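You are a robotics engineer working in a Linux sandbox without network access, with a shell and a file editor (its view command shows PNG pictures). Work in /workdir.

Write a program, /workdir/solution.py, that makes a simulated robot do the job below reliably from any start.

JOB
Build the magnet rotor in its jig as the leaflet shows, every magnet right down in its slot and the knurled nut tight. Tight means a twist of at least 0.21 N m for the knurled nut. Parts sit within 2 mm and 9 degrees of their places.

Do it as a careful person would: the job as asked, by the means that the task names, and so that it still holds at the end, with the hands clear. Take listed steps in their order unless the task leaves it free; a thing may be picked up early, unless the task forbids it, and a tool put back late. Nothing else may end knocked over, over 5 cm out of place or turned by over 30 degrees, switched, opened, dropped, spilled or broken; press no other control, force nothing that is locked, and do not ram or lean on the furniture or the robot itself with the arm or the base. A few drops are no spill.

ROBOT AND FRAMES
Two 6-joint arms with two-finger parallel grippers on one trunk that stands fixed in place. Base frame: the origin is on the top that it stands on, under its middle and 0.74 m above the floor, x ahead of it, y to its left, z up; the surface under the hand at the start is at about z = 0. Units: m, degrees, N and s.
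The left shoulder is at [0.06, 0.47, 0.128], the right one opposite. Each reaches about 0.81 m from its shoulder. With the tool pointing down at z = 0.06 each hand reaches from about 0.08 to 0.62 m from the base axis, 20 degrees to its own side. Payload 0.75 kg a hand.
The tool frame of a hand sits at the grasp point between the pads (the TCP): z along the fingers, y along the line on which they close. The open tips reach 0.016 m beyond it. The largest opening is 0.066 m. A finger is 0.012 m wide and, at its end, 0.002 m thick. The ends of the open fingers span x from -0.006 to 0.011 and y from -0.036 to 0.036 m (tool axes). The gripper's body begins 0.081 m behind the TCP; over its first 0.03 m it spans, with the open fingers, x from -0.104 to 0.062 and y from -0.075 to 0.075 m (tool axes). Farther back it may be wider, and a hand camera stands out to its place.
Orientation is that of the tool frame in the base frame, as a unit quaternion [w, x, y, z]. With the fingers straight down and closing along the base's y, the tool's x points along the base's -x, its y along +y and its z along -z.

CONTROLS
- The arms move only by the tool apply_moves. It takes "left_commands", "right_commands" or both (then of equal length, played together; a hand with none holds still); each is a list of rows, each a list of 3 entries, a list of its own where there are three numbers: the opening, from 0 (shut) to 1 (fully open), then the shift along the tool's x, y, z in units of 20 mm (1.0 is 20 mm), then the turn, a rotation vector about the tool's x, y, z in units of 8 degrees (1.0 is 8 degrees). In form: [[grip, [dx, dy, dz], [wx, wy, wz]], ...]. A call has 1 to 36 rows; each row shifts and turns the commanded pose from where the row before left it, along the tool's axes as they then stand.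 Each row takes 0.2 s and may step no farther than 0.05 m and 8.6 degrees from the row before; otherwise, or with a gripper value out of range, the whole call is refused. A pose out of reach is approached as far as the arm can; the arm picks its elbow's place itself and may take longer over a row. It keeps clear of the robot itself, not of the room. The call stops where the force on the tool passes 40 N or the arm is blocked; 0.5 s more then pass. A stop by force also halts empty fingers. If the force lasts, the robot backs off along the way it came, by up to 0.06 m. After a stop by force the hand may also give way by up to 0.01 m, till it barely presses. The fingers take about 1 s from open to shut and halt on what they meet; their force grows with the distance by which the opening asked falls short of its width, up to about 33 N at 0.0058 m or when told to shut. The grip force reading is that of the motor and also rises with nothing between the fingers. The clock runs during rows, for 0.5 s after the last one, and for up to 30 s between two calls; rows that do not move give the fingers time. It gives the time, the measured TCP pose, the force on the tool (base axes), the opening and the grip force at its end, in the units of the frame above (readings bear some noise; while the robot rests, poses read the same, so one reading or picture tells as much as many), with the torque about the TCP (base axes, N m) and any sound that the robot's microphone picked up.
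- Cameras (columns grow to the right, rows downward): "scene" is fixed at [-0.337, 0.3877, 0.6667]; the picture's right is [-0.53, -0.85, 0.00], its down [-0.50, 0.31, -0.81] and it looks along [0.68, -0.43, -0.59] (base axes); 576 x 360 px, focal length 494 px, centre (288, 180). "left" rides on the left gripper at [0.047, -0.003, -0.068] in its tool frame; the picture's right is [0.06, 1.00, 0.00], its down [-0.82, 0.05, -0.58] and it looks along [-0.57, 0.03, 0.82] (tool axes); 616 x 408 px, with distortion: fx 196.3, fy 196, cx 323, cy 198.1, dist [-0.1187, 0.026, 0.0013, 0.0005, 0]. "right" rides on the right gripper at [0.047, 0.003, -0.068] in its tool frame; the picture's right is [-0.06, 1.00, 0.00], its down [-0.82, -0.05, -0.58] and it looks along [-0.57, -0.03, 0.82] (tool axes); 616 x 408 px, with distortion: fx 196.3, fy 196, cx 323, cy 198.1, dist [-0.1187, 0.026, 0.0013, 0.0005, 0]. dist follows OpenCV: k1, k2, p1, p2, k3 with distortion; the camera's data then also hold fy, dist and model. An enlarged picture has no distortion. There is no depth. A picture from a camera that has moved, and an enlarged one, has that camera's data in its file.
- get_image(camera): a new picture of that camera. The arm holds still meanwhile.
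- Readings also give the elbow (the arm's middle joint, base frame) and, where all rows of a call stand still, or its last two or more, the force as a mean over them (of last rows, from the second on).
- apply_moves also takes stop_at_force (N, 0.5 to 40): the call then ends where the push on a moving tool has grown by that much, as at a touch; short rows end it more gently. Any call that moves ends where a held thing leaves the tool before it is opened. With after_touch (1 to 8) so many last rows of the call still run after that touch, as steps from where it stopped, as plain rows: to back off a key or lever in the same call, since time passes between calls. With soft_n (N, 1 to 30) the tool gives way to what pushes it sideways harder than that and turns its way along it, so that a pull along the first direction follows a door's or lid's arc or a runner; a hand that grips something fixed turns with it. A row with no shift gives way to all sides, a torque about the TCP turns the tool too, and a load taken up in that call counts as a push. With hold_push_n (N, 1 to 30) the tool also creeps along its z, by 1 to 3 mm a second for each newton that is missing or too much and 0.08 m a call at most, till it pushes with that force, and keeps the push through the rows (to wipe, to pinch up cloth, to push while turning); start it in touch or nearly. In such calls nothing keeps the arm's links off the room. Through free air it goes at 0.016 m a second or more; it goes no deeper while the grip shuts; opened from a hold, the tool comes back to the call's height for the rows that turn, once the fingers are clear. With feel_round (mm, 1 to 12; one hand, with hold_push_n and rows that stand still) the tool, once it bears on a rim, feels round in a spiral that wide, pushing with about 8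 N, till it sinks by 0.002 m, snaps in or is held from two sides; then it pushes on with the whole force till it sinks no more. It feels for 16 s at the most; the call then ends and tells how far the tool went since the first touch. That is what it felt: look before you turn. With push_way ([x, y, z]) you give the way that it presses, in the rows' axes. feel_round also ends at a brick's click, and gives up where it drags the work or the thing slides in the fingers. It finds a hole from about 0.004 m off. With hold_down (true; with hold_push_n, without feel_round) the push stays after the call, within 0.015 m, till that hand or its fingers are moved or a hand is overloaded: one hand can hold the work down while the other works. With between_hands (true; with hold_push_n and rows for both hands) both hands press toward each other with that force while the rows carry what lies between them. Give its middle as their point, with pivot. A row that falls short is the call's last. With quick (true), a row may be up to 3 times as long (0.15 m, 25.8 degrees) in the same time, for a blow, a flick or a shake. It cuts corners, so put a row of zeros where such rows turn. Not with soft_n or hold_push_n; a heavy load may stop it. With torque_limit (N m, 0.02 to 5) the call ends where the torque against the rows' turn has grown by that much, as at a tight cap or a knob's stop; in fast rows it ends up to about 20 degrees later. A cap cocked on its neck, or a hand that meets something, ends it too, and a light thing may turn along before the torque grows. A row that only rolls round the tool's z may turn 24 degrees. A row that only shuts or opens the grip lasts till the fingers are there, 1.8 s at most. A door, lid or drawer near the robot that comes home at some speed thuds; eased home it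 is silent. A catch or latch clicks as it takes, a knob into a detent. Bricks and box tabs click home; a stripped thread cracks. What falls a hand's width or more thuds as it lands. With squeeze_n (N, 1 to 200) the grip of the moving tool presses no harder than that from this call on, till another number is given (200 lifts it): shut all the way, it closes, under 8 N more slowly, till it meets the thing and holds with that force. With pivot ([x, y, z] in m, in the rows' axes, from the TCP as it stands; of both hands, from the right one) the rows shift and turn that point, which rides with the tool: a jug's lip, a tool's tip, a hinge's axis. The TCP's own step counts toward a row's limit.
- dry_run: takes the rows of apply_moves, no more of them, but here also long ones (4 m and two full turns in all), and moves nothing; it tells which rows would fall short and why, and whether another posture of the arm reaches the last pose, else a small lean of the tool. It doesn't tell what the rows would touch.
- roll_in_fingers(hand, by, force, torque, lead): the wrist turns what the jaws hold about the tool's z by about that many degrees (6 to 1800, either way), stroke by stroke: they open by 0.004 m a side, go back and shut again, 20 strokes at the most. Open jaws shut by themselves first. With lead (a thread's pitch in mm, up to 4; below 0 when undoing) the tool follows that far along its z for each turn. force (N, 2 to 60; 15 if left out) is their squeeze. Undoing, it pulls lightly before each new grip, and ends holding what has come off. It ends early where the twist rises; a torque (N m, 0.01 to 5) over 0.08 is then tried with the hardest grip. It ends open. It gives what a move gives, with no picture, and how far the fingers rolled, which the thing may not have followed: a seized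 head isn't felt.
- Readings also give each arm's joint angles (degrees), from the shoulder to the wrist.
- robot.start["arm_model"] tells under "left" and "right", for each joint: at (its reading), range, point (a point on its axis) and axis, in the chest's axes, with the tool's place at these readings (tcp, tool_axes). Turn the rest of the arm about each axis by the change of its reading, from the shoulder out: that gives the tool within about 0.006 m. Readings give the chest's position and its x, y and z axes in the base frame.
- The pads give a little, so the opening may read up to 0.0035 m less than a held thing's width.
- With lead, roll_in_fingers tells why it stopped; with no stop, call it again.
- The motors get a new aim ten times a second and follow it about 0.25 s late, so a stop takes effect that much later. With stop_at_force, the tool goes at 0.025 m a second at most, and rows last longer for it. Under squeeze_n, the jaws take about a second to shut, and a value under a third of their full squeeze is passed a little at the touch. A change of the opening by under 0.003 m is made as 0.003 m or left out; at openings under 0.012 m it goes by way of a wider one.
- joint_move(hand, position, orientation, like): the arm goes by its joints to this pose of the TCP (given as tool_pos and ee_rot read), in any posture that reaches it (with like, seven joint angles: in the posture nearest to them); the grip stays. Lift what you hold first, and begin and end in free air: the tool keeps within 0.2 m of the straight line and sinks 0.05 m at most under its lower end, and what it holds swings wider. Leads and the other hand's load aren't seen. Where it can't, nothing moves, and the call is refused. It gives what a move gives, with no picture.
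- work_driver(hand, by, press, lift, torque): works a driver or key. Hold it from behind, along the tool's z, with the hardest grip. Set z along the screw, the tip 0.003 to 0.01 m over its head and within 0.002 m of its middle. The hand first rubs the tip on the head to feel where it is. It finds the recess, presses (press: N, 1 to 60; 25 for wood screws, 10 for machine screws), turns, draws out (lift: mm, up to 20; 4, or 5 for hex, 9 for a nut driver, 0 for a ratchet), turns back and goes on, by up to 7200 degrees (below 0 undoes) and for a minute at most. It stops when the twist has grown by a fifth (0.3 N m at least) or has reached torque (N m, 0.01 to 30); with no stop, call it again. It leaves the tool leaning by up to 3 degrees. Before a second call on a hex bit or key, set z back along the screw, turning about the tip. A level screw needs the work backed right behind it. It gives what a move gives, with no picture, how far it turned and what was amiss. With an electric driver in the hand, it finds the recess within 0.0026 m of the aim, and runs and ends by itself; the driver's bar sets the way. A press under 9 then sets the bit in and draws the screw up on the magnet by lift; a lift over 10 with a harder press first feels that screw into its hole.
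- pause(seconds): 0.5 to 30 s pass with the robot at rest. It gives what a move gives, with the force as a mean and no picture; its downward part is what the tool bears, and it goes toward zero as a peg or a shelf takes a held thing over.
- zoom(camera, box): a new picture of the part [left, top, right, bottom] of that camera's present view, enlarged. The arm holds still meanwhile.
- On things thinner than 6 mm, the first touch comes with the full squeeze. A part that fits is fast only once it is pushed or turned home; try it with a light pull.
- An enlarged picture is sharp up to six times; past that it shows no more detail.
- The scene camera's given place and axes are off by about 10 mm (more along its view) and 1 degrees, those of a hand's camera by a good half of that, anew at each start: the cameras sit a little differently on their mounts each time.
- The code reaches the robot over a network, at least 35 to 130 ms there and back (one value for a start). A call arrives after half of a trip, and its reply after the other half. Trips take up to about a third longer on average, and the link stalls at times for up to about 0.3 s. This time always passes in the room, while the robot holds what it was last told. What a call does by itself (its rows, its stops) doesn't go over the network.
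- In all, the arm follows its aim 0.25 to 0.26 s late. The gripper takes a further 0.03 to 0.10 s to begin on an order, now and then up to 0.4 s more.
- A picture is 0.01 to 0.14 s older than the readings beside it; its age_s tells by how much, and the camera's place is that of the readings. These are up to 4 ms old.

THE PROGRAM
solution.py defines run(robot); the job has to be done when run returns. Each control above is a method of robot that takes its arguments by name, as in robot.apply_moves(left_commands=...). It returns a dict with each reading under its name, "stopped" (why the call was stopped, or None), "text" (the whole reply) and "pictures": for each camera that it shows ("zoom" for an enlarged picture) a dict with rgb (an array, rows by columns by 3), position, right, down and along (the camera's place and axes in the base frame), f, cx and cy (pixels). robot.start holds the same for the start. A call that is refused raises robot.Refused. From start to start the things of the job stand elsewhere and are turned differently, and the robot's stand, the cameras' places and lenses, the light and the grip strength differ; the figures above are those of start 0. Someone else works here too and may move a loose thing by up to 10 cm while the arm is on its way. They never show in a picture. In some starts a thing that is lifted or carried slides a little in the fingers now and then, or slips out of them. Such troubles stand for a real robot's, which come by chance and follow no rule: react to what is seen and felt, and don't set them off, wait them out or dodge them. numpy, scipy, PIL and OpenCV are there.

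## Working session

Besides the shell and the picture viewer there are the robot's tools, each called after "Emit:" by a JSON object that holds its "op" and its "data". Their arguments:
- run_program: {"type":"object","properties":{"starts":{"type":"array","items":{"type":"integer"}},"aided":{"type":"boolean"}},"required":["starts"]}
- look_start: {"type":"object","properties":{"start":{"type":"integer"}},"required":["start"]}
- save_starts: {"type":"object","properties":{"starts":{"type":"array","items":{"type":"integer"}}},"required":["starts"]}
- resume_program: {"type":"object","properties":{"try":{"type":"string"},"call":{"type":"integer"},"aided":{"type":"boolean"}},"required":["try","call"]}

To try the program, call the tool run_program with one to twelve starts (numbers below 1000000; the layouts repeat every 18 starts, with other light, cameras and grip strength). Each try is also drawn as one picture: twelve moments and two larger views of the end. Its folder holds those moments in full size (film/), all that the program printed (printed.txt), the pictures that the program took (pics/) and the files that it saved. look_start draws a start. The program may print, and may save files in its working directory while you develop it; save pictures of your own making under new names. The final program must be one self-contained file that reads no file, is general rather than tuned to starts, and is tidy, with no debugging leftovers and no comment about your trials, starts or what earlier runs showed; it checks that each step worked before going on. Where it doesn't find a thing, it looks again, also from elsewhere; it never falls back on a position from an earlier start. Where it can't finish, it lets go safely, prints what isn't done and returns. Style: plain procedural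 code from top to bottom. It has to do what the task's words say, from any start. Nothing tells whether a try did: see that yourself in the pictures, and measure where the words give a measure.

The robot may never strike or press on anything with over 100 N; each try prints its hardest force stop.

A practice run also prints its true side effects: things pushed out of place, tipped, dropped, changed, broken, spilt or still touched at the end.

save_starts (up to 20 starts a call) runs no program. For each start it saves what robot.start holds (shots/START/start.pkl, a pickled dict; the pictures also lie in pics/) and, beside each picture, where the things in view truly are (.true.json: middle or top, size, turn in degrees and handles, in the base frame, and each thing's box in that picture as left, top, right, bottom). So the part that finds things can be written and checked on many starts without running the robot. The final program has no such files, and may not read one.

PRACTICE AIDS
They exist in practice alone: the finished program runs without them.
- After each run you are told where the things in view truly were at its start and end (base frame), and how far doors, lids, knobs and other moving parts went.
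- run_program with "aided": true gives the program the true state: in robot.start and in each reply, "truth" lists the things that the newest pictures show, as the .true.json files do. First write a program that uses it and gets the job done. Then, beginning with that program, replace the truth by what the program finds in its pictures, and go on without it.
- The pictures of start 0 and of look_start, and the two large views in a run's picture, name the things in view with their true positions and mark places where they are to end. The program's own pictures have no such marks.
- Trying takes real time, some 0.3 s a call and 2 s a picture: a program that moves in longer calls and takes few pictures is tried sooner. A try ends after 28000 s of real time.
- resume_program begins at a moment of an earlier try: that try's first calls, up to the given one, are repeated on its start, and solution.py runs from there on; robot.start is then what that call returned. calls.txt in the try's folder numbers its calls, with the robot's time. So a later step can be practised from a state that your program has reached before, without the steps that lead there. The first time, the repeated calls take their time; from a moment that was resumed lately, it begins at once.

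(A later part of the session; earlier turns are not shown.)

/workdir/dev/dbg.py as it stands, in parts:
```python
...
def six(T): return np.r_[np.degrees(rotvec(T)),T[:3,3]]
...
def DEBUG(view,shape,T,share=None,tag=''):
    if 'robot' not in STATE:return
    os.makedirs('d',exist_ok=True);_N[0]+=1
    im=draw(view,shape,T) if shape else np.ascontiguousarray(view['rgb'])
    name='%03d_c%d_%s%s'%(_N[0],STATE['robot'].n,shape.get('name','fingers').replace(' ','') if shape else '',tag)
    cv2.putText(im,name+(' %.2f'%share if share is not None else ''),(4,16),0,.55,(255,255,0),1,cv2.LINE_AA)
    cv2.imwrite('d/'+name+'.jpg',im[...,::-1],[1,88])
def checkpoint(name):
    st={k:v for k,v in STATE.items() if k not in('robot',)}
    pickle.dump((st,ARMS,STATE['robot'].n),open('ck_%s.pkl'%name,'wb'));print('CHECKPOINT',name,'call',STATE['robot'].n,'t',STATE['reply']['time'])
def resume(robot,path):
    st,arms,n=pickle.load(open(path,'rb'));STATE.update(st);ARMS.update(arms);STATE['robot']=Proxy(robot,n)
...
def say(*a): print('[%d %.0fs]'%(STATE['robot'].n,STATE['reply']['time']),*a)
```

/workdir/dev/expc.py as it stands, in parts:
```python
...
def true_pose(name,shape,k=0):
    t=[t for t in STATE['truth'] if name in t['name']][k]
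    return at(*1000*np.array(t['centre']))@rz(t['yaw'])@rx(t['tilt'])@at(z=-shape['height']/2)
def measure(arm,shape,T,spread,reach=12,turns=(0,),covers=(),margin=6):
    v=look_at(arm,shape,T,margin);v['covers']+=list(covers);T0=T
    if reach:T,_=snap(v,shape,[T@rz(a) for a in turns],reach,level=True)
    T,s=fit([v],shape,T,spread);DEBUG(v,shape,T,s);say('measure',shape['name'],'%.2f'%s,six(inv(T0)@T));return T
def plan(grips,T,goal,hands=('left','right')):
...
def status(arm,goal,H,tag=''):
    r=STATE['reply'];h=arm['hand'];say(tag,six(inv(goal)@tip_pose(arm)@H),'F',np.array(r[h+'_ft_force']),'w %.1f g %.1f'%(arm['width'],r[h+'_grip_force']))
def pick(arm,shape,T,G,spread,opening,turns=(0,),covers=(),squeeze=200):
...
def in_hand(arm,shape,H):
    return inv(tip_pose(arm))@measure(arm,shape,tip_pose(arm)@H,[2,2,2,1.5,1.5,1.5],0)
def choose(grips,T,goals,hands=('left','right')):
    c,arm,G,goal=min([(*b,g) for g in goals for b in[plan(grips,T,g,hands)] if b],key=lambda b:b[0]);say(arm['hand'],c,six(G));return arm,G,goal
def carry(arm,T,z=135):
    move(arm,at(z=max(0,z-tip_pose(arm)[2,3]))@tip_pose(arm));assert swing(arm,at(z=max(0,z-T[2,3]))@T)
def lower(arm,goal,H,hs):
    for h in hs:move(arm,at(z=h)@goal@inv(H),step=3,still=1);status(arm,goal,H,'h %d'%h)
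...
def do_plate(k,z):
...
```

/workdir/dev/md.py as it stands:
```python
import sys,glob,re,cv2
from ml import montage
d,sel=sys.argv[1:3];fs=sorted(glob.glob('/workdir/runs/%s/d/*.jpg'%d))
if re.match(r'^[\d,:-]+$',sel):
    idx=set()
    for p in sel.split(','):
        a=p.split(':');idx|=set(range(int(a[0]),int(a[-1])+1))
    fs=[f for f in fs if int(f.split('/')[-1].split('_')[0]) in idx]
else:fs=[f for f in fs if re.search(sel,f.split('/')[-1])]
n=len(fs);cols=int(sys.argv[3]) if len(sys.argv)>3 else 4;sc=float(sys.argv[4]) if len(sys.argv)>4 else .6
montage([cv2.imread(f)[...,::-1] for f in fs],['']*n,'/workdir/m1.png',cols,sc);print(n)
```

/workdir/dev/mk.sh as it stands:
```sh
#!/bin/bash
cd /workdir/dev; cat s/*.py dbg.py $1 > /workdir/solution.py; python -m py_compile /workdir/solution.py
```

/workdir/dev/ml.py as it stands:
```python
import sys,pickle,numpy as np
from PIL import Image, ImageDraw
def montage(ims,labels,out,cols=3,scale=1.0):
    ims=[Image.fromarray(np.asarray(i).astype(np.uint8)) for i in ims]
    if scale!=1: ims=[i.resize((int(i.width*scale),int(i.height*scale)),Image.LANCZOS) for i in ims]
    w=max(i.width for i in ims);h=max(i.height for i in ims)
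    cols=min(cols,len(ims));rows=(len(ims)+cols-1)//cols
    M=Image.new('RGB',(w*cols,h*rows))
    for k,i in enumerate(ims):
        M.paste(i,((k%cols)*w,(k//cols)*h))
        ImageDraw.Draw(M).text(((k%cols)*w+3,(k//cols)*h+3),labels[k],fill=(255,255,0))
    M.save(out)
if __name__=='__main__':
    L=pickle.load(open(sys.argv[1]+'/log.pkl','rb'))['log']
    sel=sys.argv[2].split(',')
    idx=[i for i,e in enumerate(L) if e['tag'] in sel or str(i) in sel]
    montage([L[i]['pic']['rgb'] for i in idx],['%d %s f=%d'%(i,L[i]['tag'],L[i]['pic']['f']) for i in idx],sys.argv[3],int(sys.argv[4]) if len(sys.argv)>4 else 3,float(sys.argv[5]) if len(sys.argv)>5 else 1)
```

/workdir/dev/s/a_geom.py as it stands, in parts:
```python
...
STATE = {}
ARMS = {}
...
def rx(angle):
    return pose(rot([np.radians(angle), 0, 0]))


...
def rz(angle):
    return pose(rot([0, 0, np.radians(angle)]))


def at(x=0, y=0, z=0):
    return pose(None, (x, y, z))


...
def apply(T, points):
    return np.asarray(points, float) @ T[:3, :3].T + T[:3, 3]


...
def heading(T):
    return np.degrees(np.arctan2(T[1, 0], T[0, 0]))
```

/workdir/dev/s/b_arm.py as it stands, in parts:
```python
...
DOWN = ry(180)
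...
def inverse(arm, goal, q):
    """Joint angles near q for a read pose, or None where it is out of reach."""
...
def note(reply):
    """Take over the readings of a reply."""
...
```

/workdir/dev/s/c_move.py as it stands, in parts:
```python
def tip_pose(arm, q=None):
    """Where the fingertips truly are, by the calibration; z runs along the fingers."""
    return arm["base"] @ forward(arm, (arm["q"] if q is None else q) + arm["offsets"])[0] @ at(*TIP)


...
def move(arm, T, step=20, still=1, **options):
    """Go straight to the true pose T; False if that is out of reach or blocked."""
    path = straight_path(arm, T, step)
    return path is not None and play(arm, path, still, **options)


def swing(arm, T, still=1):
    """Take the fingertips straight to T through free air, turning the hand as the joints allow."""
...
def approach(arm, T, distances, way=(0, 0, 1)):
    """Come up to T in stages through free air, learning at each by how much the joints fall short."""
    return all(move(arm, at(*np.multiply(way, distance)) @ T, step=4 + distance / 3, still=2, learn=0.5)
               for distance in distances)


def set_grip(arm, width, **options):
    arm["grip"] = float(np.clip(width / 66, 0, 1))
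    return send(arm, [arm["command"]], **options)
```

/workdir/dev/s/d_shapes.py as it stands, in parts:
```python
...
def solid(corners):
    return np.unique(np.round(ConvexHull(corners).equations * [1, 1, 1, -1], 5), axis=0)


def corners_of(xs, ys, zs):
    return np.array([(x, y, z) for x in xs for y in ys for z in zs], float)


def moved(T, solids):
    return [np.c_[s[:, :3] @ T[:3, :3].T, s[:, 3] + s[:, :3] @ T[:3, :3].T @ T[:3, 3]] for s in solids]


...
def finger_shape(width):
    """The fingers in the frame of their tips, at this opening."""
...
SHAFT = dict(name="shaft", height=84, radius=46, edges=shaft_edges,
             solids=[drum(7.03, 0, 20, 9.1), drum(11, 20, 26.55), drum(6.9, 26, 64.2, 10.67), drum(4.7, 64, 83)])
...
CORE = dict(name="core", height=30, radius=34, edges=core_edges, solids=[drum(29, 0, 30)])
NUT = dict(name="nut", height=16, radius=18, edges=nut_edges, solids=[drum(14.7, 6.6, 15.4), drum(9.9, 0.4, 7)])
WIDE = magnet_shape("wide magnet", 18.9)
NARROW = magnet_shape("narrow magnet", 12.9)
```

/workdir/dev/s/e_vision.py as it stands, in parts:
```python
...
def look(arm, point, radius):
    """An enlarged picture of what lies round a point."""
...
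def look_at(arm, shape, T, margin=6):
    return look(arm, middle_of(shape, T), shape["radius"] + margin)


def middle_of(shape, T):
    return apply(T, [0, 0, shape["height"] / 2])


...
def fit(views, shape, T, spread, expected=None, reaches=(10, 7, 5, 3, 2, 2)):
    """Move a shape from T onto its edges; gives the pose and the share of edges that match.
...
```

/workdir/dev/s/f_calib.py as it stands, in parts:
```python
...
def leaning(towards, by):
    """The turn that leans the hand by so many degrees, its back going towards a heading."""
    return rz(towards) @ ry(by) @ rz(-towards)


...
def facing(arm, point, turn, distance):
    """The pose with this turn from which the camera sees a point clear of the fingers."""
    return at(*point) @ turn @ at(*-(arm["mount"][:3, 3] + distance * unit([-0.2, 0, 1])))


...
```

```bash
cd /workdir/dev; cat >> expc.py <<'EOF'
def do_magnet(k,side,obs=True):
    core=STATE['core'];core=at(core[0,3],core[1,3],39.5)@rz(heading(core));shape=(WIDE,NARROW)[k//4];L=ARMS['left']
    T=true_pose(shape['name'],shape,k%4);a=(90,0,180,270)[k%4]
    slot=at(*core[:3,3])@rz(heading(core)-90*round(heading(core)/90)+a)@at((14,22.5)[k//4])@rz(90)
    arm=ARMS['right'];opts=[];h=23
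    for goal in(slot,slot@rz(180)):
        for t in(20,25,30,35):
            P=at(*apply(slot,[0,0,h]))@rz(heading(core)-90*round(heading(core)/90))@rx(t)@rz(side)@DOWN
            b=plan([(inv(goal)@P,t/20)],T,goal,['right'])
            if b:opts.append((*b,goal))
    c,arm,G,goal=min(opts,key=lambda b:b[0]);thick=abs(G[1,1])>.7;w=4.8 if thick else shape['width'];say('MAGNET',k,c,six(G),w)
    tray=[solid(corners_of((0,600),(-400,0),(-10,14.6)))]
    H=pick(arm,shape,T,G,[.3,.3,3,20,20,1.5],w+14,covers=tray)
    carry(arm,at(z=70)@goal@inv(H),125);approach(arm,goal@inv(H),(55,43))
    cov=moved(STATE['shaft'],SHAFT['solids'])
    H=inv(tip_pose(arm))@measure(arm,shape,tip_pose(arm)@H,[2,2,2,1.5,1.5,1.5],0,covers=cov)
    c2=measure(arm,CORE,core,[.2,.2,1,2,2,2],0,covers=cov+moved(tip_pose(arm)@H,shape['solids']),margin=0);goal=c2@inv(core)@goal
    approach(arm,goal@inv(H),(37,33));status(arm,goal,H,'hover')
    if obs:
        fw=moved(tip_pose(arm),finger_shape(arm['width'])['wedges'])
        c3=measure(L,CORE,core,[.2,.2,1,2,2,2],4,covers=cov+fw+moved(tip_pose(arm)@H,shape['solids']),margin=0)
        vl=look_at(L,shape,c3@inv(c2)@tip_pose(arm)@H,2);vl['camera']=c2@inv(c3)@vl['camera'];vl['covers']=cov+fw
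        vr=look_at(arm,shape,tip_pose(arm)@H,2);vr['covers']+=cov
        M,s=fit([vl,vr],shape,tip_pose(arm)@H,[2]*6);DEBUG(vl,shape,M,s);say('STEREO %.2f'%s,six(inv(tip_pose(arm)@H)@M))
    lower(arm,goal,H,(27,23,19 if thick and k<4 else 12))
    set_grip(arm,w+4);move(arm,at(z=15)@tip_pose(arm),step=5,still=0);move(arm,at(z=30)@tip_pose(arm),still=2)
    DEBUG(look_at(L,CORE,core,10),None,None,tag='after');checkpoint('m%d'%k)
EOF
cat expc.py > exp15.py; cat >> exp15.py <<'EOF'
def run(robot):
    resume(robot,'/workdir/runs/017_start3/ck_core.pkl');L=ARMS['left']
    assert swing(L,facing(L,middle_of(CORE,STATE['core'])+[0,0,20],leaning(110,45)@rz(110)@DOWN,200))
    for k in range(4):do_magnet(k,(90,-90,90,-90)[k])
EOF
./mk.sh exp15.py
```

```text
(no output)
```

Emit:
{"op": "resume_program", "data": {"try": "017_start3", "call": 159}}

```text
start 3: the program ran to its end; ended at 432 s after 134 calls; force stops 0; side effects: none; picture: runs/018_start3/film.png
truly, at the start (base frame, m): rotor shaft middle [0.422, 0.081, 0.042], turned 126.0 degrees; brass end plate middle [0.35, 0.359, 0.018], turned -90.0 degrees; brass end plate middle [0.35, 0.271, 0.018], turned -90.0 degrees; slotted rotor core middle [0.069, 0.273, 0.015], turned 5.0 degrees; wide magnet middle [0.343, -0.059, 0.019], turned -90.0 degrees; wide magnet middle [0.343, -0.103, 0.019], turned -90.0 degrees; wide magnet middle [0.343, -0.147, 0.019], turned -90.0 degrees; wide magnet middle [0.343, -0.191, 0.019], turned -90.0 degrees; narrow magnet middle [0.283, -0.059, 0.019], turned -90.0 degrees; narrow magnet middle [0.283, -0.103, 0.019], turned -90.0 degrees; narrow magnet middle [0.283, -0.147, 0.019], turned -90.0 degrees; narrow magnet middle [0.283, -0.191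, 0.019], turned -90.0 degrees; knurled nut middle [0.228, 0.188, 0.008], turned -144.0 degrees; leaflet middle [0.607, 0.118, 0.133], turned -92.0 degrees
truly, at the end (base frame, m): rotor shaft middle [0.285, 0.1, 0.05], turned 90.0 degrees; brass end plate middle [0.35, 0.359, 0.018], turned -90.0 degrees; brass end plate middle [0.285, 0.1, 0.038], turned -91.0 degrees; slotted rotor core middle [0.285, 0.1, 0.055], turned -91.0 degrees; wide magnet middle [0.286, 0.114, 0.055], turned -1.0 degrees; wide magnet middle [0.417, 0.054, 0.01], turned -17.0 degrees; wide magnet middle [0.271, 0.097, 0.077], turned 85.0 degrees; wide magnet middle [0.349, 0.0, 0.003], turned -107.0 degrees; narrow magnet middle [0.283, -0.059, 0.019], turned -90.0 degrees; narrow magnet middle [0.283, -0.103, 0.019], turned -90.0 degrees; narrow magnet middle [0.283, -0.147, 0.019], turned -90.0 degrees; narrow magnet middle [0.283, -0.191, 0.019], turned -90.0 degrees; knurled nut middle [0.228, 0.188, 0.008], turned -144.0 degrees; leaflet middle [0.607, 0.118, 0.133], turned -92.0 degrees
 -1.33] F [  1.00   1.90   4.60] w 3.9 g 32.4
[240 362s] lifted [ -0.21  -0.33   0.01   1.98  -0.58  48.28] F [ -0.90  -0.90  -5.10] w 3.9 g 32.0
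[241 362s] measure wide magnet 0.71 [  1.63  -4.26   2.90   2.42  -0.34  -1.36]
[246 373s] measure wide magnet 0.53 [  3.20  -1.48   0.69  -0.68   1.60  -0.29]
[247 373s] measure core 0.94 [ -0.08  -0.14   1.32   0.09   1.54   0.41]
[249 376s] hover [ -0.13   0.04   0.16  -0.37  -0.43  37.12] F [  0.80   0.80   0.40] w 3.9 g 31.8
[250 376s] measure core 0.93 [ -0.08   0.34   1.45  -2.56   0.76  -2.22]
[252 376s] STEREO 0.65 [ -1.14  -0.54  -3.59   2.17   0.00  -1.90]
[253 378s] h 27 [ -0.11  -0.52  -0.25   1.30  -0.07  33.24] F [  2.50   5.70   3.40] w 3.9 g 32.1
[254 380s] h 23 [ -0.31  -0.97   0.18   2.44  -0.46  32.99] F [ -1.00   0.80  11.10] w 3.9 g 31.8
[255 381s] h 19 [ -0.49  -1.78  -0.18   4.17  -1.03  32.68] F [  2.30  10.20  16.90] w 3.9 g 32.0
CHECKPOINT m2 call 259 t 385.1
[259 385s] MAGNET 3 1.4586382983721324 [-113.44 -113.44 -25.15   0.00   0.00  23.00] 18.9
[264 393s] measure wide magnet 0.72 [ -0.83  -0.04  -0.09  -1.43 -12.84   5.54]
[266 395s] measure wide magnet 0.68 [ -0.14   0.15   0.18  -0.46  -0.35  -1.30]
[267 396s] to grasp [  0.10  -0.04   0.11  -1.04  -5.96  14.93] F [  1.20   2.10   3.60] w 32.8 g 0.1
[268 397s] to grasp [  0.10  -0.14   0.09  -0.31  -2.46   5.53] F [ -0.90   1.30   3.90] w 32.8 g 0.0
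[269 399s] to grasp [  0.20  -0.16   0.05   0.24   0.42  -0.32] F [ -0.30   2.70   3.50] w 32.8 g 0.0
[271 401s] shut [  0.24   0.05   0.20   0.09   0.99  -1.21] F [  0.20   1.90   6.50] w 17.6 g 32.4
[273 404s] lifted [ -0.03   0.58  -0.29  -0.35  -2.03  53.57] F [ -0.30  -0.20  -6.20] w 17.6 g 32.7
[274 404s] measure wide magnet 1.00 [ -0.46  -0.36   1.56  -0.33   0.64  -2.09]
[280 419s] measure wide magnet 0.04 [  0.26   0.02   0.34   0.01  -0.26   0.02]
[281 419s] measure core 0.91 [  0.02   0.05  -0.77  -0.36  -0.53  -0.26]
[283 422s] hover [ -0.03   0.09  -0.05  -0.55   1.04  35.67] F [  1.10   2.30   2.70] w 17.6 g 31.9
[284 422s] measure core 0.89 [ -0.06   0.32  -0.69  -2.49   0.88  -2.17]
[286 422s] STEREO 0.21 [  1.92  -4.18   1.10   2.37   0.60  -0.10]
[287 424s] h 27 [  1.26   0.06  -0.07  -0.26   4.76  33.40] F [  3.80   8.90  12.50] w 17.6 g 32.4
[288 426s] h 23 [  1.66  -0.31  -0.04   0.11   6.03  33.09] F [ -0.80  -0.60   8.70] w 17.6 g 32.0
[289 428s] h 12 [  2.85  -0.80  -0.19   1.47   8.06  33.05] F [  0.90   4.00  18.60] w 17.9 g 32.4
CHECKPOINT m3 call 293 t 431.9
```

```bash
cd /workdir/dev; head -42 ../runs/018_start3/printed.txt | cut -c1-130; python md.py 018_start3 . 8 .38
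```

```text
[160 264s] MAGNET 0 1.25 [-113.44 113.44  25.15   0.00   0.00  23.00] 18.9
[165 273s] measure wide magnet 0.93 [ -0.03   0.13   0.06  -0.80 -12.23  -0.51]
[167 275s] measure wide magnet 0.93 [ -0.02   0.04   0.11  -0.32  -0.05   0.04]
[168 276s] to grasp [ -0.29   0.13  -0.23  -0.24  -7.30  13.20] F [  0.60   0.50   3.40] w 33.0 g 0.0
[169 278s] to grasp [ -0.07   0.09  -0.18  -0.09  -2.77   5.78] F [ -0.30   1.10   3.30] w 33.0 g 0.1
[170 279s] to grasp [  0.22   0.23   0.17  -0.87   1.01   1.20] F [  0.40   1.20   3.90] w 33.0 g 0.0
[172 281s] shut [  0.55  -0.01   0.25  -0.39   1.89   0.75] F [ -0.60  -0.20   5.20] w 17.9 g 32.2
[174 284s] lifted [ -0.48  -0.41   0.03   1.87  -2.24  44.01] F [ -0.60   0.60  -5.70] w 17.9 g 31.9
[175 284s] measure wide magnet 1.00 [  1.76  -0.27  -0.06  -0.45   1.49   0.00]
[180 292s] measure wide magnet 1.00 [  0.11  -0.01   0.05   0.12   0.14  -0.64]
[181 292s] measure core 0.96 [ -0.10  -0.14   0.03  -0.16   1.62   0.56]
[183 295s] hover [  0.08  -0.17  -0.01   0.94   0.22  36.30] F [  2.60   7.00   3.50] w 17.9 g 32.0
[184 295s] measure core 0.91 [ -0.06   0.38   0.12  -2.68   0.76  -1.93]
[186 295s] STEREO 0.97 [ -1.88   0.06   0.08  -0.03  -0.75  -0.07]
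[187 297s] h 27 [  0.10  -0.01  -0.23   0.08   0.42  25.92] F [  3.30   6.90   3.30] w 17.9 g 31.9
[188 298s] h 23 [  0.11  -0.04  -0.13   0.10   0.26  22.22] F [  3.40   8.90   3.00] w 17.9 g 31.9
[189 300s] h 12 [  0.11   0.01   0.20  -0.63   0.30  12.85] F [ -0.50   0.70   2.50] w 17.9 g 31.9
CHECKPOINT m0 call 193 t 303.3
[193 303s] MAGNET 1 3.5425060331843037 [177.27   0.00  31.26   0.00   0.00  23.00] 4.8
[198 310s] measure wide magnet 0.93 [  0.29  -0.09   0.13  -2.72 -11.55   0.88]
[200 312s] measure wide magnet 0.25 [  0.00   0.00  -1.07  -0.37  -0.36   3.92]
[201 313s] to grasp [ -0.20  -0.04   0.06  -5.44  -0.90  12.07] F [  7.70  13.50  -0.60] w 18.8 g 0.1
[202 314s] to grasp [  0.24  -0.19  -0.27  -1.49   1.06   6.14] F [  5.70  12.70  -0.10] w 18.8 g 0.1
[203 316s] to grasp [ -0.16  -0.17   0.02   0.42  -1.34  -1.41] F [  3.70   7.50  -2.10] w 18.8 g 0.0
[205 318s] shut [ -0.31  -0.01   0.02   0.61  -0.94  -1.04] F [  3.40   5.80   0.00] w 3.9 g 32.3
[207 321s] lifted [ -0.08   0.07   0.11   1.71  -1.02  49.65] F [ -0.60  -1.00  -5.20] w 3.9 g 31.6
[208 321s] measure wide magnet 0.58 [ -0.59   0.46  -0.66  -0.10  -1.58  -0.24]
[213 332s] measure wide magnet 0.74 [ -1.08   1.89  -1.21   1.31   0.99  -0.10]
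[214 332s] measure core 0.97 [  0.01  -0.01   0.05  -0.64  -0.61   0.07]
[216 335s] hover [ -0.08  -0.27   0.15   0.45   0.33  34.60] F [  1.30   2.20   6.70] w 3.9 g 31.7
[217 335s] measure core 0.91 [ -0.15   0.29   0.21  -2.69   0.78  -1.95]
[219 335s] STEREO 0.66 [  1.65   1.49   1.35  -0.09  -0.15  -2.07]
[220 336s] h 27 [ -0.07  -0.97   0.00   2.84  -0.50  34.00] F [  3.80   6.30  13.10] w 3.9 g 31.5
[221 338s] h 23 [ -0.35  -1.19  -0.05   3.48  -1.10  33.97] F [  3.60   7.40  14.50] w 3.9 g 31.7
[222 340s] h 19 [ -0.87  -1.69   0.10   4.39  -2.01  33.97] F [  2.90   5.70  15.00] w 3.9 g 31.9
CHECKPOINT m1 call 226 t 343.9
[226 344s] MAGNET 2 1.6673462851600676 [ -0.00 160.00   0.00   0.00   0.00  23.00] 4.8
[231 351s] measure wide magnet 0.93 [  0.30   0.01   0.38  -1.97 -12.48   0.83]
[233 352s] measure wide magnet 0.78 [  0.06   0.00  -0.21  -3.11  -0.02   2.51]
[234 354s] to grasp [ -0.18  -0.01  -0.03  -5.81  -0.76  12.31] F [  1.50   2.00   4.00] w 18.8 g 0.1
[235 355s] to grasp [ -0.04  -0.02  -0.13  -2.40   0.67   7.29] F [  5.10   8.30  -1.10] w 18.8 g 0.0
[236 357s] to grasp [  0.00  -0.05   0.12   0.83  -0.22  -1.02] F [  1.30   3.30   2.60] w 18.8 g 0.1
32
```

View /workdir/m1.png

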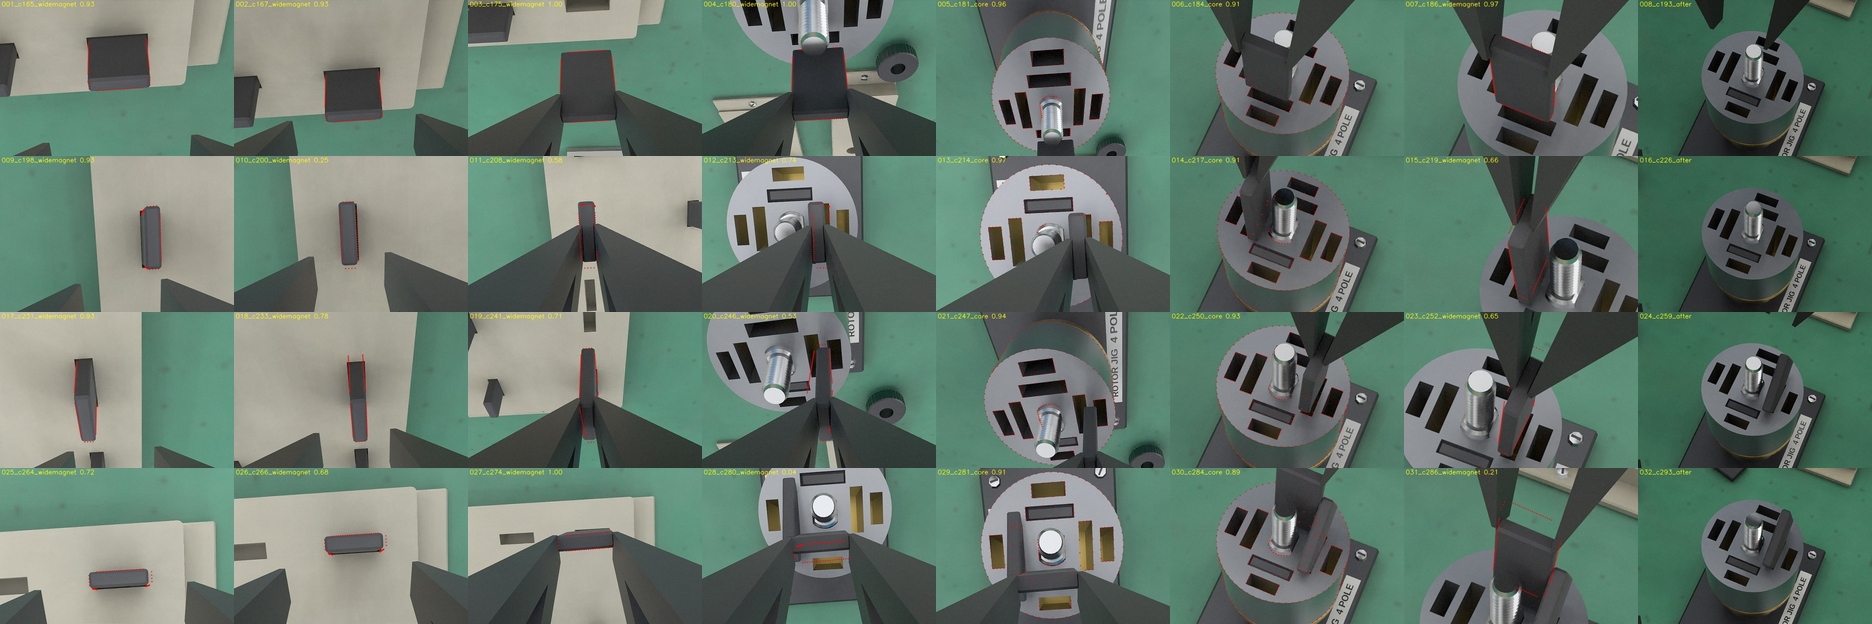

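```bash
cd /workdir/dev; python md.py 018_start3 3,7,15,19,23,31 3 1
```

```text
6
```

View /workdir/m1.png

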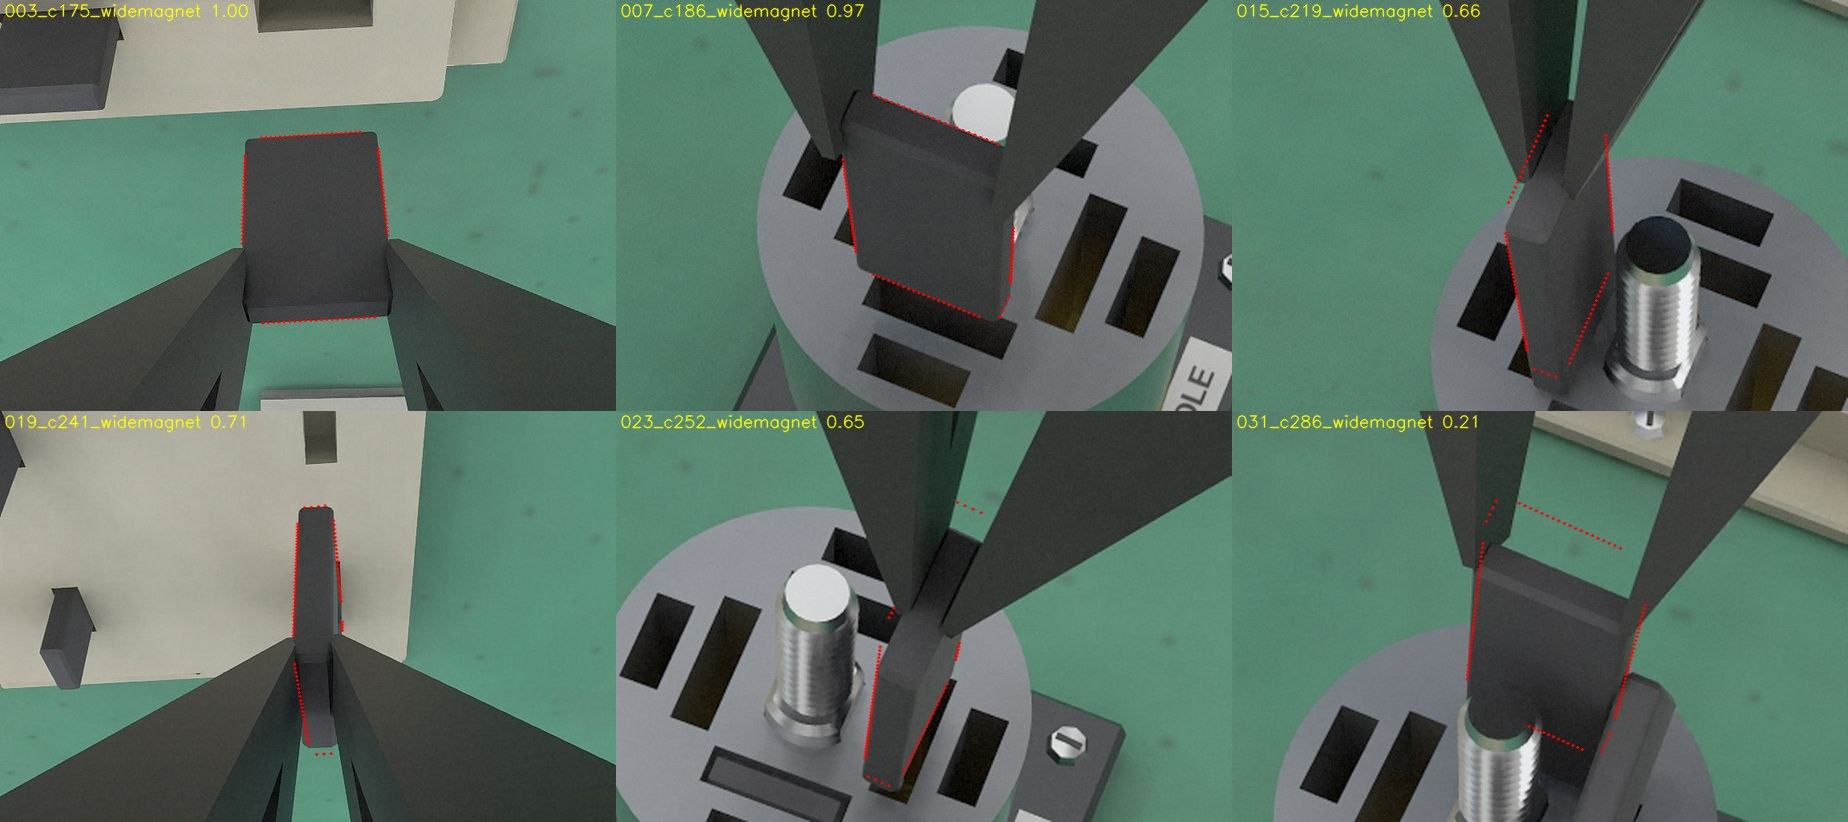

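```bash
cd /workdir/dev
cat expc.py > exp16.py; cat >> exp16.py <<'EOF'
def run(robot):
    resume(robot,'/workdir/runs/017_start3/ck_core.pkl');L=ARMS['left'];R=ARMS['right'];robot=STATE['robot']
    do_plate(0,69.5)
    jig=STATE['jig'];T=true_pose('nut',NUT);T=at(*T[:3,3])@rz(-90);z=73.5
    grips=[(at(z=8.5)@rz(y)@DOWN@at(3.5),0) for y in(90,270)]
    arm,G,goal=choose(grips,T,[jig@at(z=z)@rz(a) for a in(0,90,180,270)],['left'])
    H=pick(arm,NUT,T,G,[.3,.3,.01,20,20,1.5],42)
    assert swing(R,facing(R,apply(jig,[0,0,90]),leaning(-100,55)@rz(-100)@DOWN,190))
    carry(arm,at(z=125-z)@goal@inv(H));approach(arm,goal@inv(H),(110-z,100-z))
    H=in_hand(arm,NUT,H)
    approach(arm,goal@inv(H),(95-z,));lower(arm,goal,H,[h-z for h in(90,87)]);checkpoint('nut')
    DEBUG(look(R,apply(jig,[0,0,90]),35),None,None)
    for i in range(4):
        r=note(robot.roll_in_fingers(hand='left',by=1800 if i else 360,force=15,torque=.3,lead=1.5));print(r['text'].split('\n')[0:3],[k for k in r if not k.startswith(('left','right'))]);print([l for l in r['text'].split('\n') if not l.startswith(('left','right','chest'))]);status(arm,goal,H,'rolled')
        DEBUG(look(R,apply(jig,[0,0,90]),35),None,None)
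EOF
./mk.sh exp16.py
```

```text
(no output)
```

Emit:
{"op": "resume_program", "data": {"try": "017_start3", "call": 159}}

```text
start 3: the program ran to its end; ended at 399 s after 64 calls; force stops 0; side effects: none; picture: runs/019_start3/film.png
truly, at the start (base frame, m): rotor shaft middle [0.422, 0.081, 0.042], turned 126.0 degrees; brass end plate middle [0.35, 0.359, 0.018], turned -90.0 degrees; brass end plate middle [0.35, 0.271, 0.018], turned -90.0 degrees; slotted rotor core middle [0.069, 0.273, 0.015], turned 5.0 degrees; wide magnet middle [0.343, -0.059, 0.019], turned -90.0 degrees; wide magnet middle [0.343, -0.103, 0.019], turned -90.0 degrees; wide magnet middle [0.343, -0.147, 0.019], turned -90.0 degrees; wide magnet middle [0.343, -0.191, 0.019], turned -90.0 degrees; narrow magnet middle [0.283, -0.059, 0.019], turned -90.0 degrees; narrow magnet middle [0.283, -0.103, 0.019], turned -90.0 degrees; narrow magnet middle [0.283, -0.147, 0.019], turned -90.0 degrees; narrow magnet middle [0.283, -0.191, 0.019], turned -90.0 degrees; knurled nut middle [0.228, 0.188, 0.008], turned -144.0 degrees; leaflet middle [0.607, 0.118, 0.133], turned -92.0 degrees
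truly, at the end (base frame, m): rotor shaft middle [0.285, 0.1, 0.05], turned 90.0 degrees; brass end plate middle [0.285, 0.1, 0.072], turned -90.0 degrees; brass end plate middle [0.285, 0.1, 0.038], turned -90.0 degrees; slotted rotor core middle [0.285, 0.1, 0.055], turned -90.0 degrees; wide magnet middle [0.343, -0.059, 0.019], turned -90.0 degrees; wide magnet middle [0.343, -0.103, 0.019], turned -90.0 degrees; wide magnet middle [0.343, -0.147, 0.019], turned -90.0 degrees; wide magnet middle [0.343, -0.191, 0.019], turned -90.0 degrees; narrow magnet middle [0.283, -0.059, 0.019], turned -90.0 degrees; narrow magnet middle [0.283, -0.103, 0.019], turned -90.0 degrees; narrow magnet middle [0.283, -0.147, 0.019], turned -90.0 degrees; narrow magnet middle [0.283, -0.191, 0.019], turned -90.0 degrees; knurled nut middle [0.285, 0.1, 0.091], turned 155.0 degrees; leaflet middle [0.607, 0.118, 0.133], turned -92.0 degrees
 0.20   3.40] w 42.0 g 0.0
[201 319s] shut [ -0.12   0.12   0.22  -0.76  -0.10  -0.70] F [ -1.80   3.70   5.90] w 28.6 g 31.8
[203 322s] lifted [ -0.05   0.32   0.05  -0.94  -0.44  46.87] F [  0.10  -0.10  -6.60] w 28.6 g 31.8
[204 322s] measure nut 0.73 [  0.51   0.36   0.00  -0.33   0.03   0.13]
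[211 337s] measure nut 0.72 [  0.14  -0.07   0.00   0.34  -0.04  -0.25]
[213 340s] h 16 [  0.03   0.04   0.04   0.15   0.14  16.35] F [  2.10  -1.20   3.60] w 28.6 g 31.8
[214 340s] h 13 [ -0.03  -0.01   0.11   0.37   0.10  14.35] F [ -0.10  -0.20   2.70] w 28.6 g 32.3
CHECKPOINT nut call 214 t 340.4
  [call 216 roll_in_fingers stopped: the grip shut on nothing]
['time: 392.2', 'left_tool_pos: [0.2808, 0.0851, 0.1154]', 'left_ee_rot: [0.02, 0.516, 0.856, -0.022]'] ['stopped', 'text', 'time', 'chest position', 'chest axes', 'fingers rolled', 'strokes', 'pictures']
['time: 392.2', 'fingers rolled: 62.0', 'strokes: 2', 'stopped: the grip shut on nothing']
[216 392s] rolled [ -0.02   1.85 118.42   3.55   1.75  18.64] F [  1.40  -2.00   1.20] w 0.0 g 15.8
  [call 218 roll_in_fingers stopped: the jaws are shut, and hold nothing]
['time: 394.3', 'left_tool_pos: [0.2807, 0.0852, 0.1151]', 'left_ee_rot: [0.02, 0.516, 0.856, -0.022]'] ['stopped', 'text', 'time', 'chest position', 'chest axes', 'fingers rolled', 'strokes', 'pictures']
['time: 394.3', 'fingers rolled: 0.0', 'strokes: 0', 'stopped: the jaws are shut, and hold nothing']
[218 394s] rolled [  0.00   1.89 118.41   3.45   1.65  18.35] F [  1.40  -1.50   2.00] w 0.0 g 15.0
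  [call 220 roll_in_fingers stopped: the jaws are shut, and hold nothing]
['time: 396.5', 'left_tool_pos: [0.2806, 0.0853, 0.1149]', 'left_ee_rot: [0.02, 0.516, 0.856, -0.022]'] ['stopped', 'text', 'time', 'chest position', 'chest axes', 'fingers rolled', 'strokes', 'pictures']
['time: 396.5', 'fingers rolled: 0.0', 'strokes: 0', 'stopped: the jaws are shut, and hold nothing']
[220 396s] rolled [ -0.01   1.86 118.41   3.35   1.55  18.14] F [ -0.20  -1.00   1.50] w 0.0 g 14.8
  [call 222 roll_in_fingers stopped: the jaws are shut, and hold nothing]
['time: 398.7', 'left_tool_pos: [0.2805, 0.0853, 0.1148]', 'left_ee_rot: [0.02, 0.516, 0.856, -0.022]'] ['stopped', 'text', 'time', 'chest position', 'chest axes', 'fingers rolled', 'strokes', 'pictures']
['time: 398.7', 'fingers rolled: 0.0', 'strokes: 0', 'stopped: the jaws are shut, and hold nothing']
[222 399s] rolled [ -0.01   1.88 118.41   3.35   1.45  18.05] F [  0.20  -1.40   1.10] w 0.0 g 15.4
```

```bash
cd /workdir/dev; python md.py 019_start3 6:12 4 .7; tail -12 ../runs/019_start3/calls.txt | cut -c1-200; ls ../runs/019_start3
```

```text
7
212 338.3 s apply_moves
213 339.5 s apply_moves
214 340.4 s apply_moves
215 340.5 s zoom
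216 392.2 s roll_in_fingers
217 392.2 s zoom
218 394.3 s roll_in_fingers
219 394.4 s zoom
220 396.5 s roll_in_fingers
221 396.6 s zoom
222 398.7 s roll_in_fingers
223 398.8 s zoom
calls.txt
ck_nut.pkl
ck_plate0.pkl
d
film
film.png
pics
printed.txt
solution.py
```

View /workdir/m1.png

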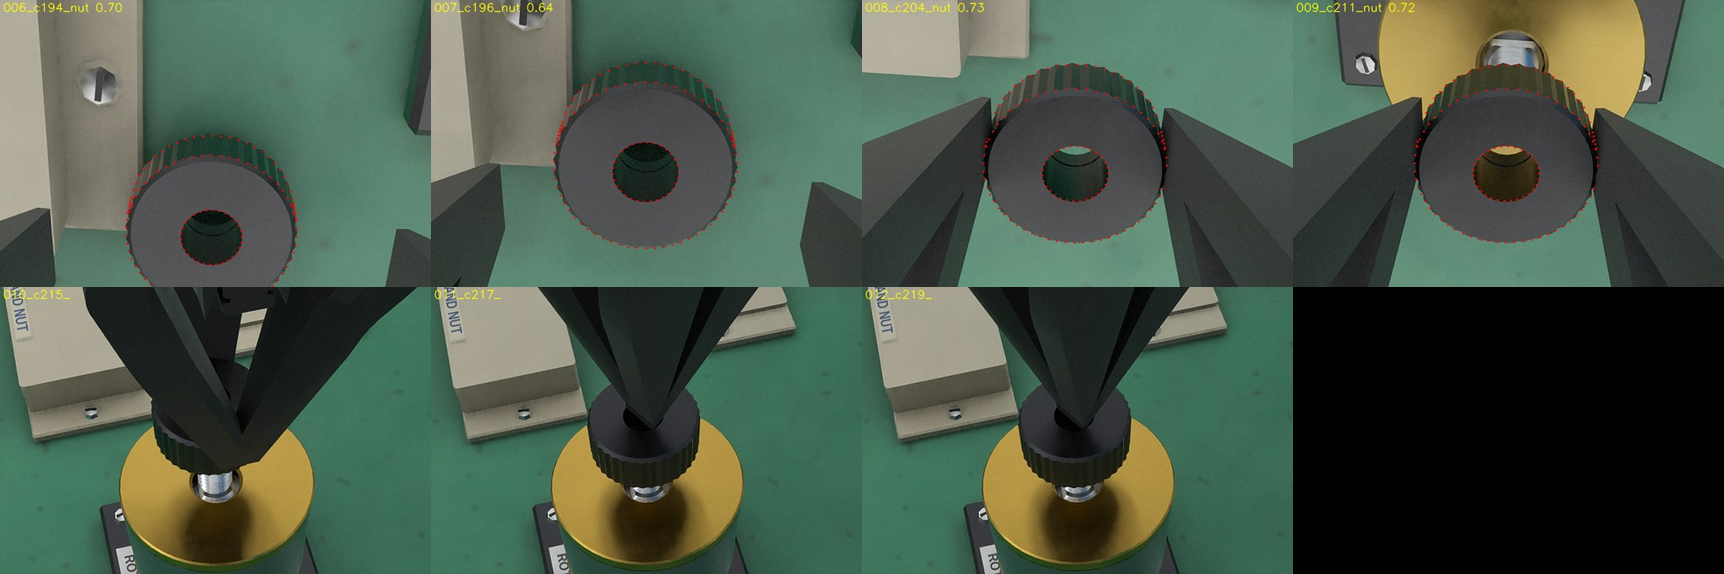

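```bash
cd /workdir/dev; cat expc.py > exp16.py; cat >> exp16.py <<'EOF'
def roll(arm,by,step,sink=0,**kw):
    n=int(np.ceil(abs(by)/step));rows=[[arm['grip'],[0,0,0],[0,0,by/n/8]]]*n
    r=note(STATE['robot'].apply_moves(**{arm['hand']+'_commands':rows},**kw));arm['command']=arm['read'] if r['stopped'] else arm['command']@rz(by);return r
def run(robot):
    resume(robot,'/workdir/runs/019_start3/ck_nut.pkl');arm=L=ARMS['left'];R=ARMS['right'];robot=STATE['robot'];jig=STATE['jig']
    print(np.degrees(arm['limits']),np.degrees(arm['q']))
    H=at(-3.5,0,8.5)@DOWN;goal=at(z=73.5-87.8)@tip_pose(arm)@H
    lower(arm,goal,H,(11,9,7))
    def st(tag):
        r=STATE['reply'];p=apply(tip_pose(arm)@H,[0,0,0])-jig[:3,3];c=inverse(arm,arm['command'],arm['q'])
        say(tag,p,'q5 %.1f lag %.2f'%(np.degrees(arm['q'][5]),np.degrees(c[5]-arm['q'][5])),'M',r['left_moment'],'F',r['left_ft_force'],'w %.1f g %.1f'%(arm['width'],r['left_grip_force']))
    z=83
    for k in range(9):
        set_grip(arm,38)
        q=arm['q'].copy();q[5]=np.radians(-150);T=tip_pose(arm,q);roll(arm,-150-np.degrees(arm['q'][5]),24)
        T=at(jig[0,3],jig[1,3],z+9)@rz(heading(tip_pose(arm)@DOWN))@DOWN@at(3.5)
        move(arm,T,step=2,still=1);set_grip(arm,0,squeeze_n=12);st('grip')
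        r=roll(arm,300,20,torque_limit=.12);st('rolled');z=max(73.5,z-1.25)
        if r['stopped']:break
    checkpoint('snug');DEBUG(look(R,apply(jig,[0,0,90]),35),None,None)
    set_grip(arm,0,squeeze_n=200)
    for k in range(14):
        r=roll(arm,2,2);st('tight')
        if abs(r['left_moment'][2])>.7:break
EOF
./mk.sh exp16.py
```

```text
(no output)
```

Emit:
{"op": "resume_program", "data": {"try": "019_start3", "call": 214}}

```text
start 3: the program ran to its end; ended at 397 s after 56 calls; force stops 0; side effects: none; picture: runs/020_start3/film.png
truly, at the start (base frame, m): rotor shaft middle [0.422, 0.081, 0.042], turned 126.0 degrees; brass end plate middle [0.35, 0.359, 0.018], turned -90.0 degrees; brass end plate middle [0.35, 0.271, 0.018], turned -90.0 degrees; slotted rotor core middle [0.069, 0.273, 0.015], turned 5.0 degrees; wide magnet middle [0.343, -0.059, 0.019], turned -90.0 degrees; wide magnet middle [0.343, -0.103, 0.019], turned -90.0 degrees; wide magnet middle [0.343, -0.147, 0.019], turned -90.0 degrees; wide magnet middle [0.343, -0.191, 0.019], turned -90.0 degrees; narrow magnet middle [0.283, -0.059, 0.019], turned -90.0 degrees; narrow magnet middle [0.283, -0.103, 0.019], turned -90.0 degrees; narrow magnet middle [0.283, -0.147, 0.019], turned -90.0 degrees; narrow magnet middle [0.283, -0.191, 0.019], turned -90.0 degrees; knurled nut middle [0.228, 0.188, 0.008], turned -144.0 degrees; leaflet middle [0.607, 0.118, 0.133], turned -92.0 degrees
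truly, at the end (base frame, m): rotor shaft middle [0.285, 0.1, 0.05], turned 90.0 degrees; brass end plate middle [0.285, 0.1, 0.072], turned -90.0 degrees; brass end plate middle [0.285, 0.1, 0.038], turned -90.0 degrees; slotted rotor core middle [0.285, 0.1, 0.055], turned -90.0 degrees; wide magnet middle [0.343, -0.059, 0.019], turned -90.0 degrees; wide magnet middle [0.343, -0.103, 0.019], turned -90.0 degrees; wide magnet middle [0.343, -0.147, 0.019], turned -90.0 degrees; wide magnet middle [0.343, -0.191, 0.019], turned -90.0 degrees; narrow magnet middle [0.283, -0.059, 0.019], turned -90.0 degrees; narrow magnet middle [0.283, -0.103, 0.019], turned -90.0 degrees; narrow magnet middle [0.283, -0.147, 0.019], turned -90.0 degrees; narrow magnet middle [0.283, -0.191, 0.019], turned -90.0 degrees; knurled nut middle [0.285, 0.1, 0.091], turned 134.0 degrees; leaflet middle [0.607, 0.118, 0.133], turned -92.0 degrees
7, 0.0, 0.02] F [5.3, -0.9, -0.2] w 28.6 g 9.9
[245 374s] grip [ -1.14  -2.19  87.91] q5 -175.3 lag -68.71 M [-0.12, -0.16, -0.03] F [6.4, 0.0, 0.6] w 28.8 g 9.9
[246 375s] rolled [ -1.14  -2.14  88.02] q5 -175.2 lag -8.73 M [0.12, 0.08, 0.07] F [8.4, -3.0, 0.2] w 28.8 g 9.9
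[249 379s] grip [ -1.01  -2.37  88.64] q5 -175.5 lag -33.77 M [0.29, -0.05, -0.01] F [9.8, -3.9, 3.5] w 28.8 g 9.6
[250 380s] rolled [ -1.00  -2.38  88.62] q5 -175.4 lag 26.17 M [-0.15, -0.09, -0.03] F [6.3, 2.8, 0.4] w 28.8 g 9.8
[253 383s] grip [ -1.08  -2.54  88.70] q5 -175.5 lag 0.88 M [0.25, -0.17, -0.03] F [10.2, -1.8, -0.1] w 28.8 g 9.6
[254 384s] rolled [ -1.13  -2.50  88.71] q5 -175.3 lag 60.69 M [0.16, 0.0, 0.03] F [10.7, -3.5, 0.0] w 28.8 g 9.7
CHECKPOINT snug call 254 t 384.1
  [call 256 apply_moves stopped: stopped in row 1 (left hand): the held thing left the tool; the commanded pose is now the measured one]
[257 386s] tight [-12.42  -8.51  90.21] q5 -175.3 lag -1.94 M [-0.17, -0.02, 0.0] F [-1.5, 3.2, -1.1] w 0.0 g 24.8
[258 387s] tight [-13.52  -9.17  90.53] q5 -175.3 lag -3.94 M [-0.15, 0.0, 0.0] F [-1.1, 2.3, -1.1] w 0.0 g 24.8
[259 388s] tight [-14.25  -9.78  90.48] q5 -175.3 lag -5.92 M [-0.1, 0.02, 0.0] F [0.3, -0.7, 0.1] w 0.0 g 25.6
[260 389s] tight [-14.82 -10.08  90.81] q5 -175.3 lag -7.91 M [-0.1, -0.01, 0.03] F [0.5, 0.4, 0.9] w 0.0 g 24.8
[261 390s] tight [-15.79 -10.97  90.72] q5 -175.3 lag -9.93 M [-0.1, 0.04, 0.05] F [1.5, -2.2, 0.7] w 0.0 g 24.7
[262 390s] tight [-17.14 -11.67  91.06] q5 -175.3 lag -11.98 M [0.11, 0.12, 0.04] F [1.1, -3.6, 1.9] w 0.0 g 25.0
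[263 391s] tight [-17.37 -11.71  91.10] q5 -175.3 lag -13.92 M [0.14, 0.17, 0.0] F [1.5, -3.9, 1.8] w 0.0 g 25.5
[264 392s] tight [-18.63 -11.79  90.17] q5 -175.2 lag -16.01 M [0.14, 0.16, 0.03] F [1.6, -4.1, 2.3] w 0.0 g 25.0
[265 393s] tight [-19.76 -12.60  88.47] q5 -175.2 lag -18.01 M [-0.1, 0.01, 0.01] F [0.7, -2.8, 0.1] w 0.0 g 24.8
[266 394s] tight [-20.29 -12.89  88.44] q5 -175.2 lag -20.04 M [-0.14, 0.03, -0.04] F [1.6, -3.6, 0.9] w 0.0 g 24.8
[267 394s] tight [-21.05 -13.04  88.69] q5 -175.2 lag -22.05 M [-0.14, 0.07, 0.01] F [1.8, -4.2, 0.4] w 0.0 g 25.4
[268 395s] tight [-22.27 -12.40  86.42] q5 -175.1 lag -24.10 M [0.13, 0.1, 0.04] F [2.7, -6.0, 1.7] w 0.0 g 25.1
[269 396s] tight [-23.93 -12.52  86.63] q5 -175.2 lag -26.04 M [-0.19, -0.01, 0.0] F [-0.1, 2.9, -0.5] w 0.0 g 25.3
[270 397s] tight [-24.90 -13.02  86.73] q5 -175.2 lag -28.03 M [0.13, 0.1, 0.04] F [1.3, -3.9, 1.0] w 0.0 g 25.4
```

```bash
cd /workdir/dev; sed -i "s/q=arm\['q'\].copy();q\[5\]=np.radians(-150);T=tip_pose(arm,q);roll(arm,-150-np.degrees(arm\['q'\]\[5\]),24)/roll(arm,np.degrees(arm['q'][5])-150,24);send(arm,[arm['command']]*2)/; s/r=roll(arm,300,20,torque_limit=.12)/r=roll(arm,280,20,torque_limit=.12)/" exp16.py; ./mk.sh exp16.py
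```

```text
(no output)
```

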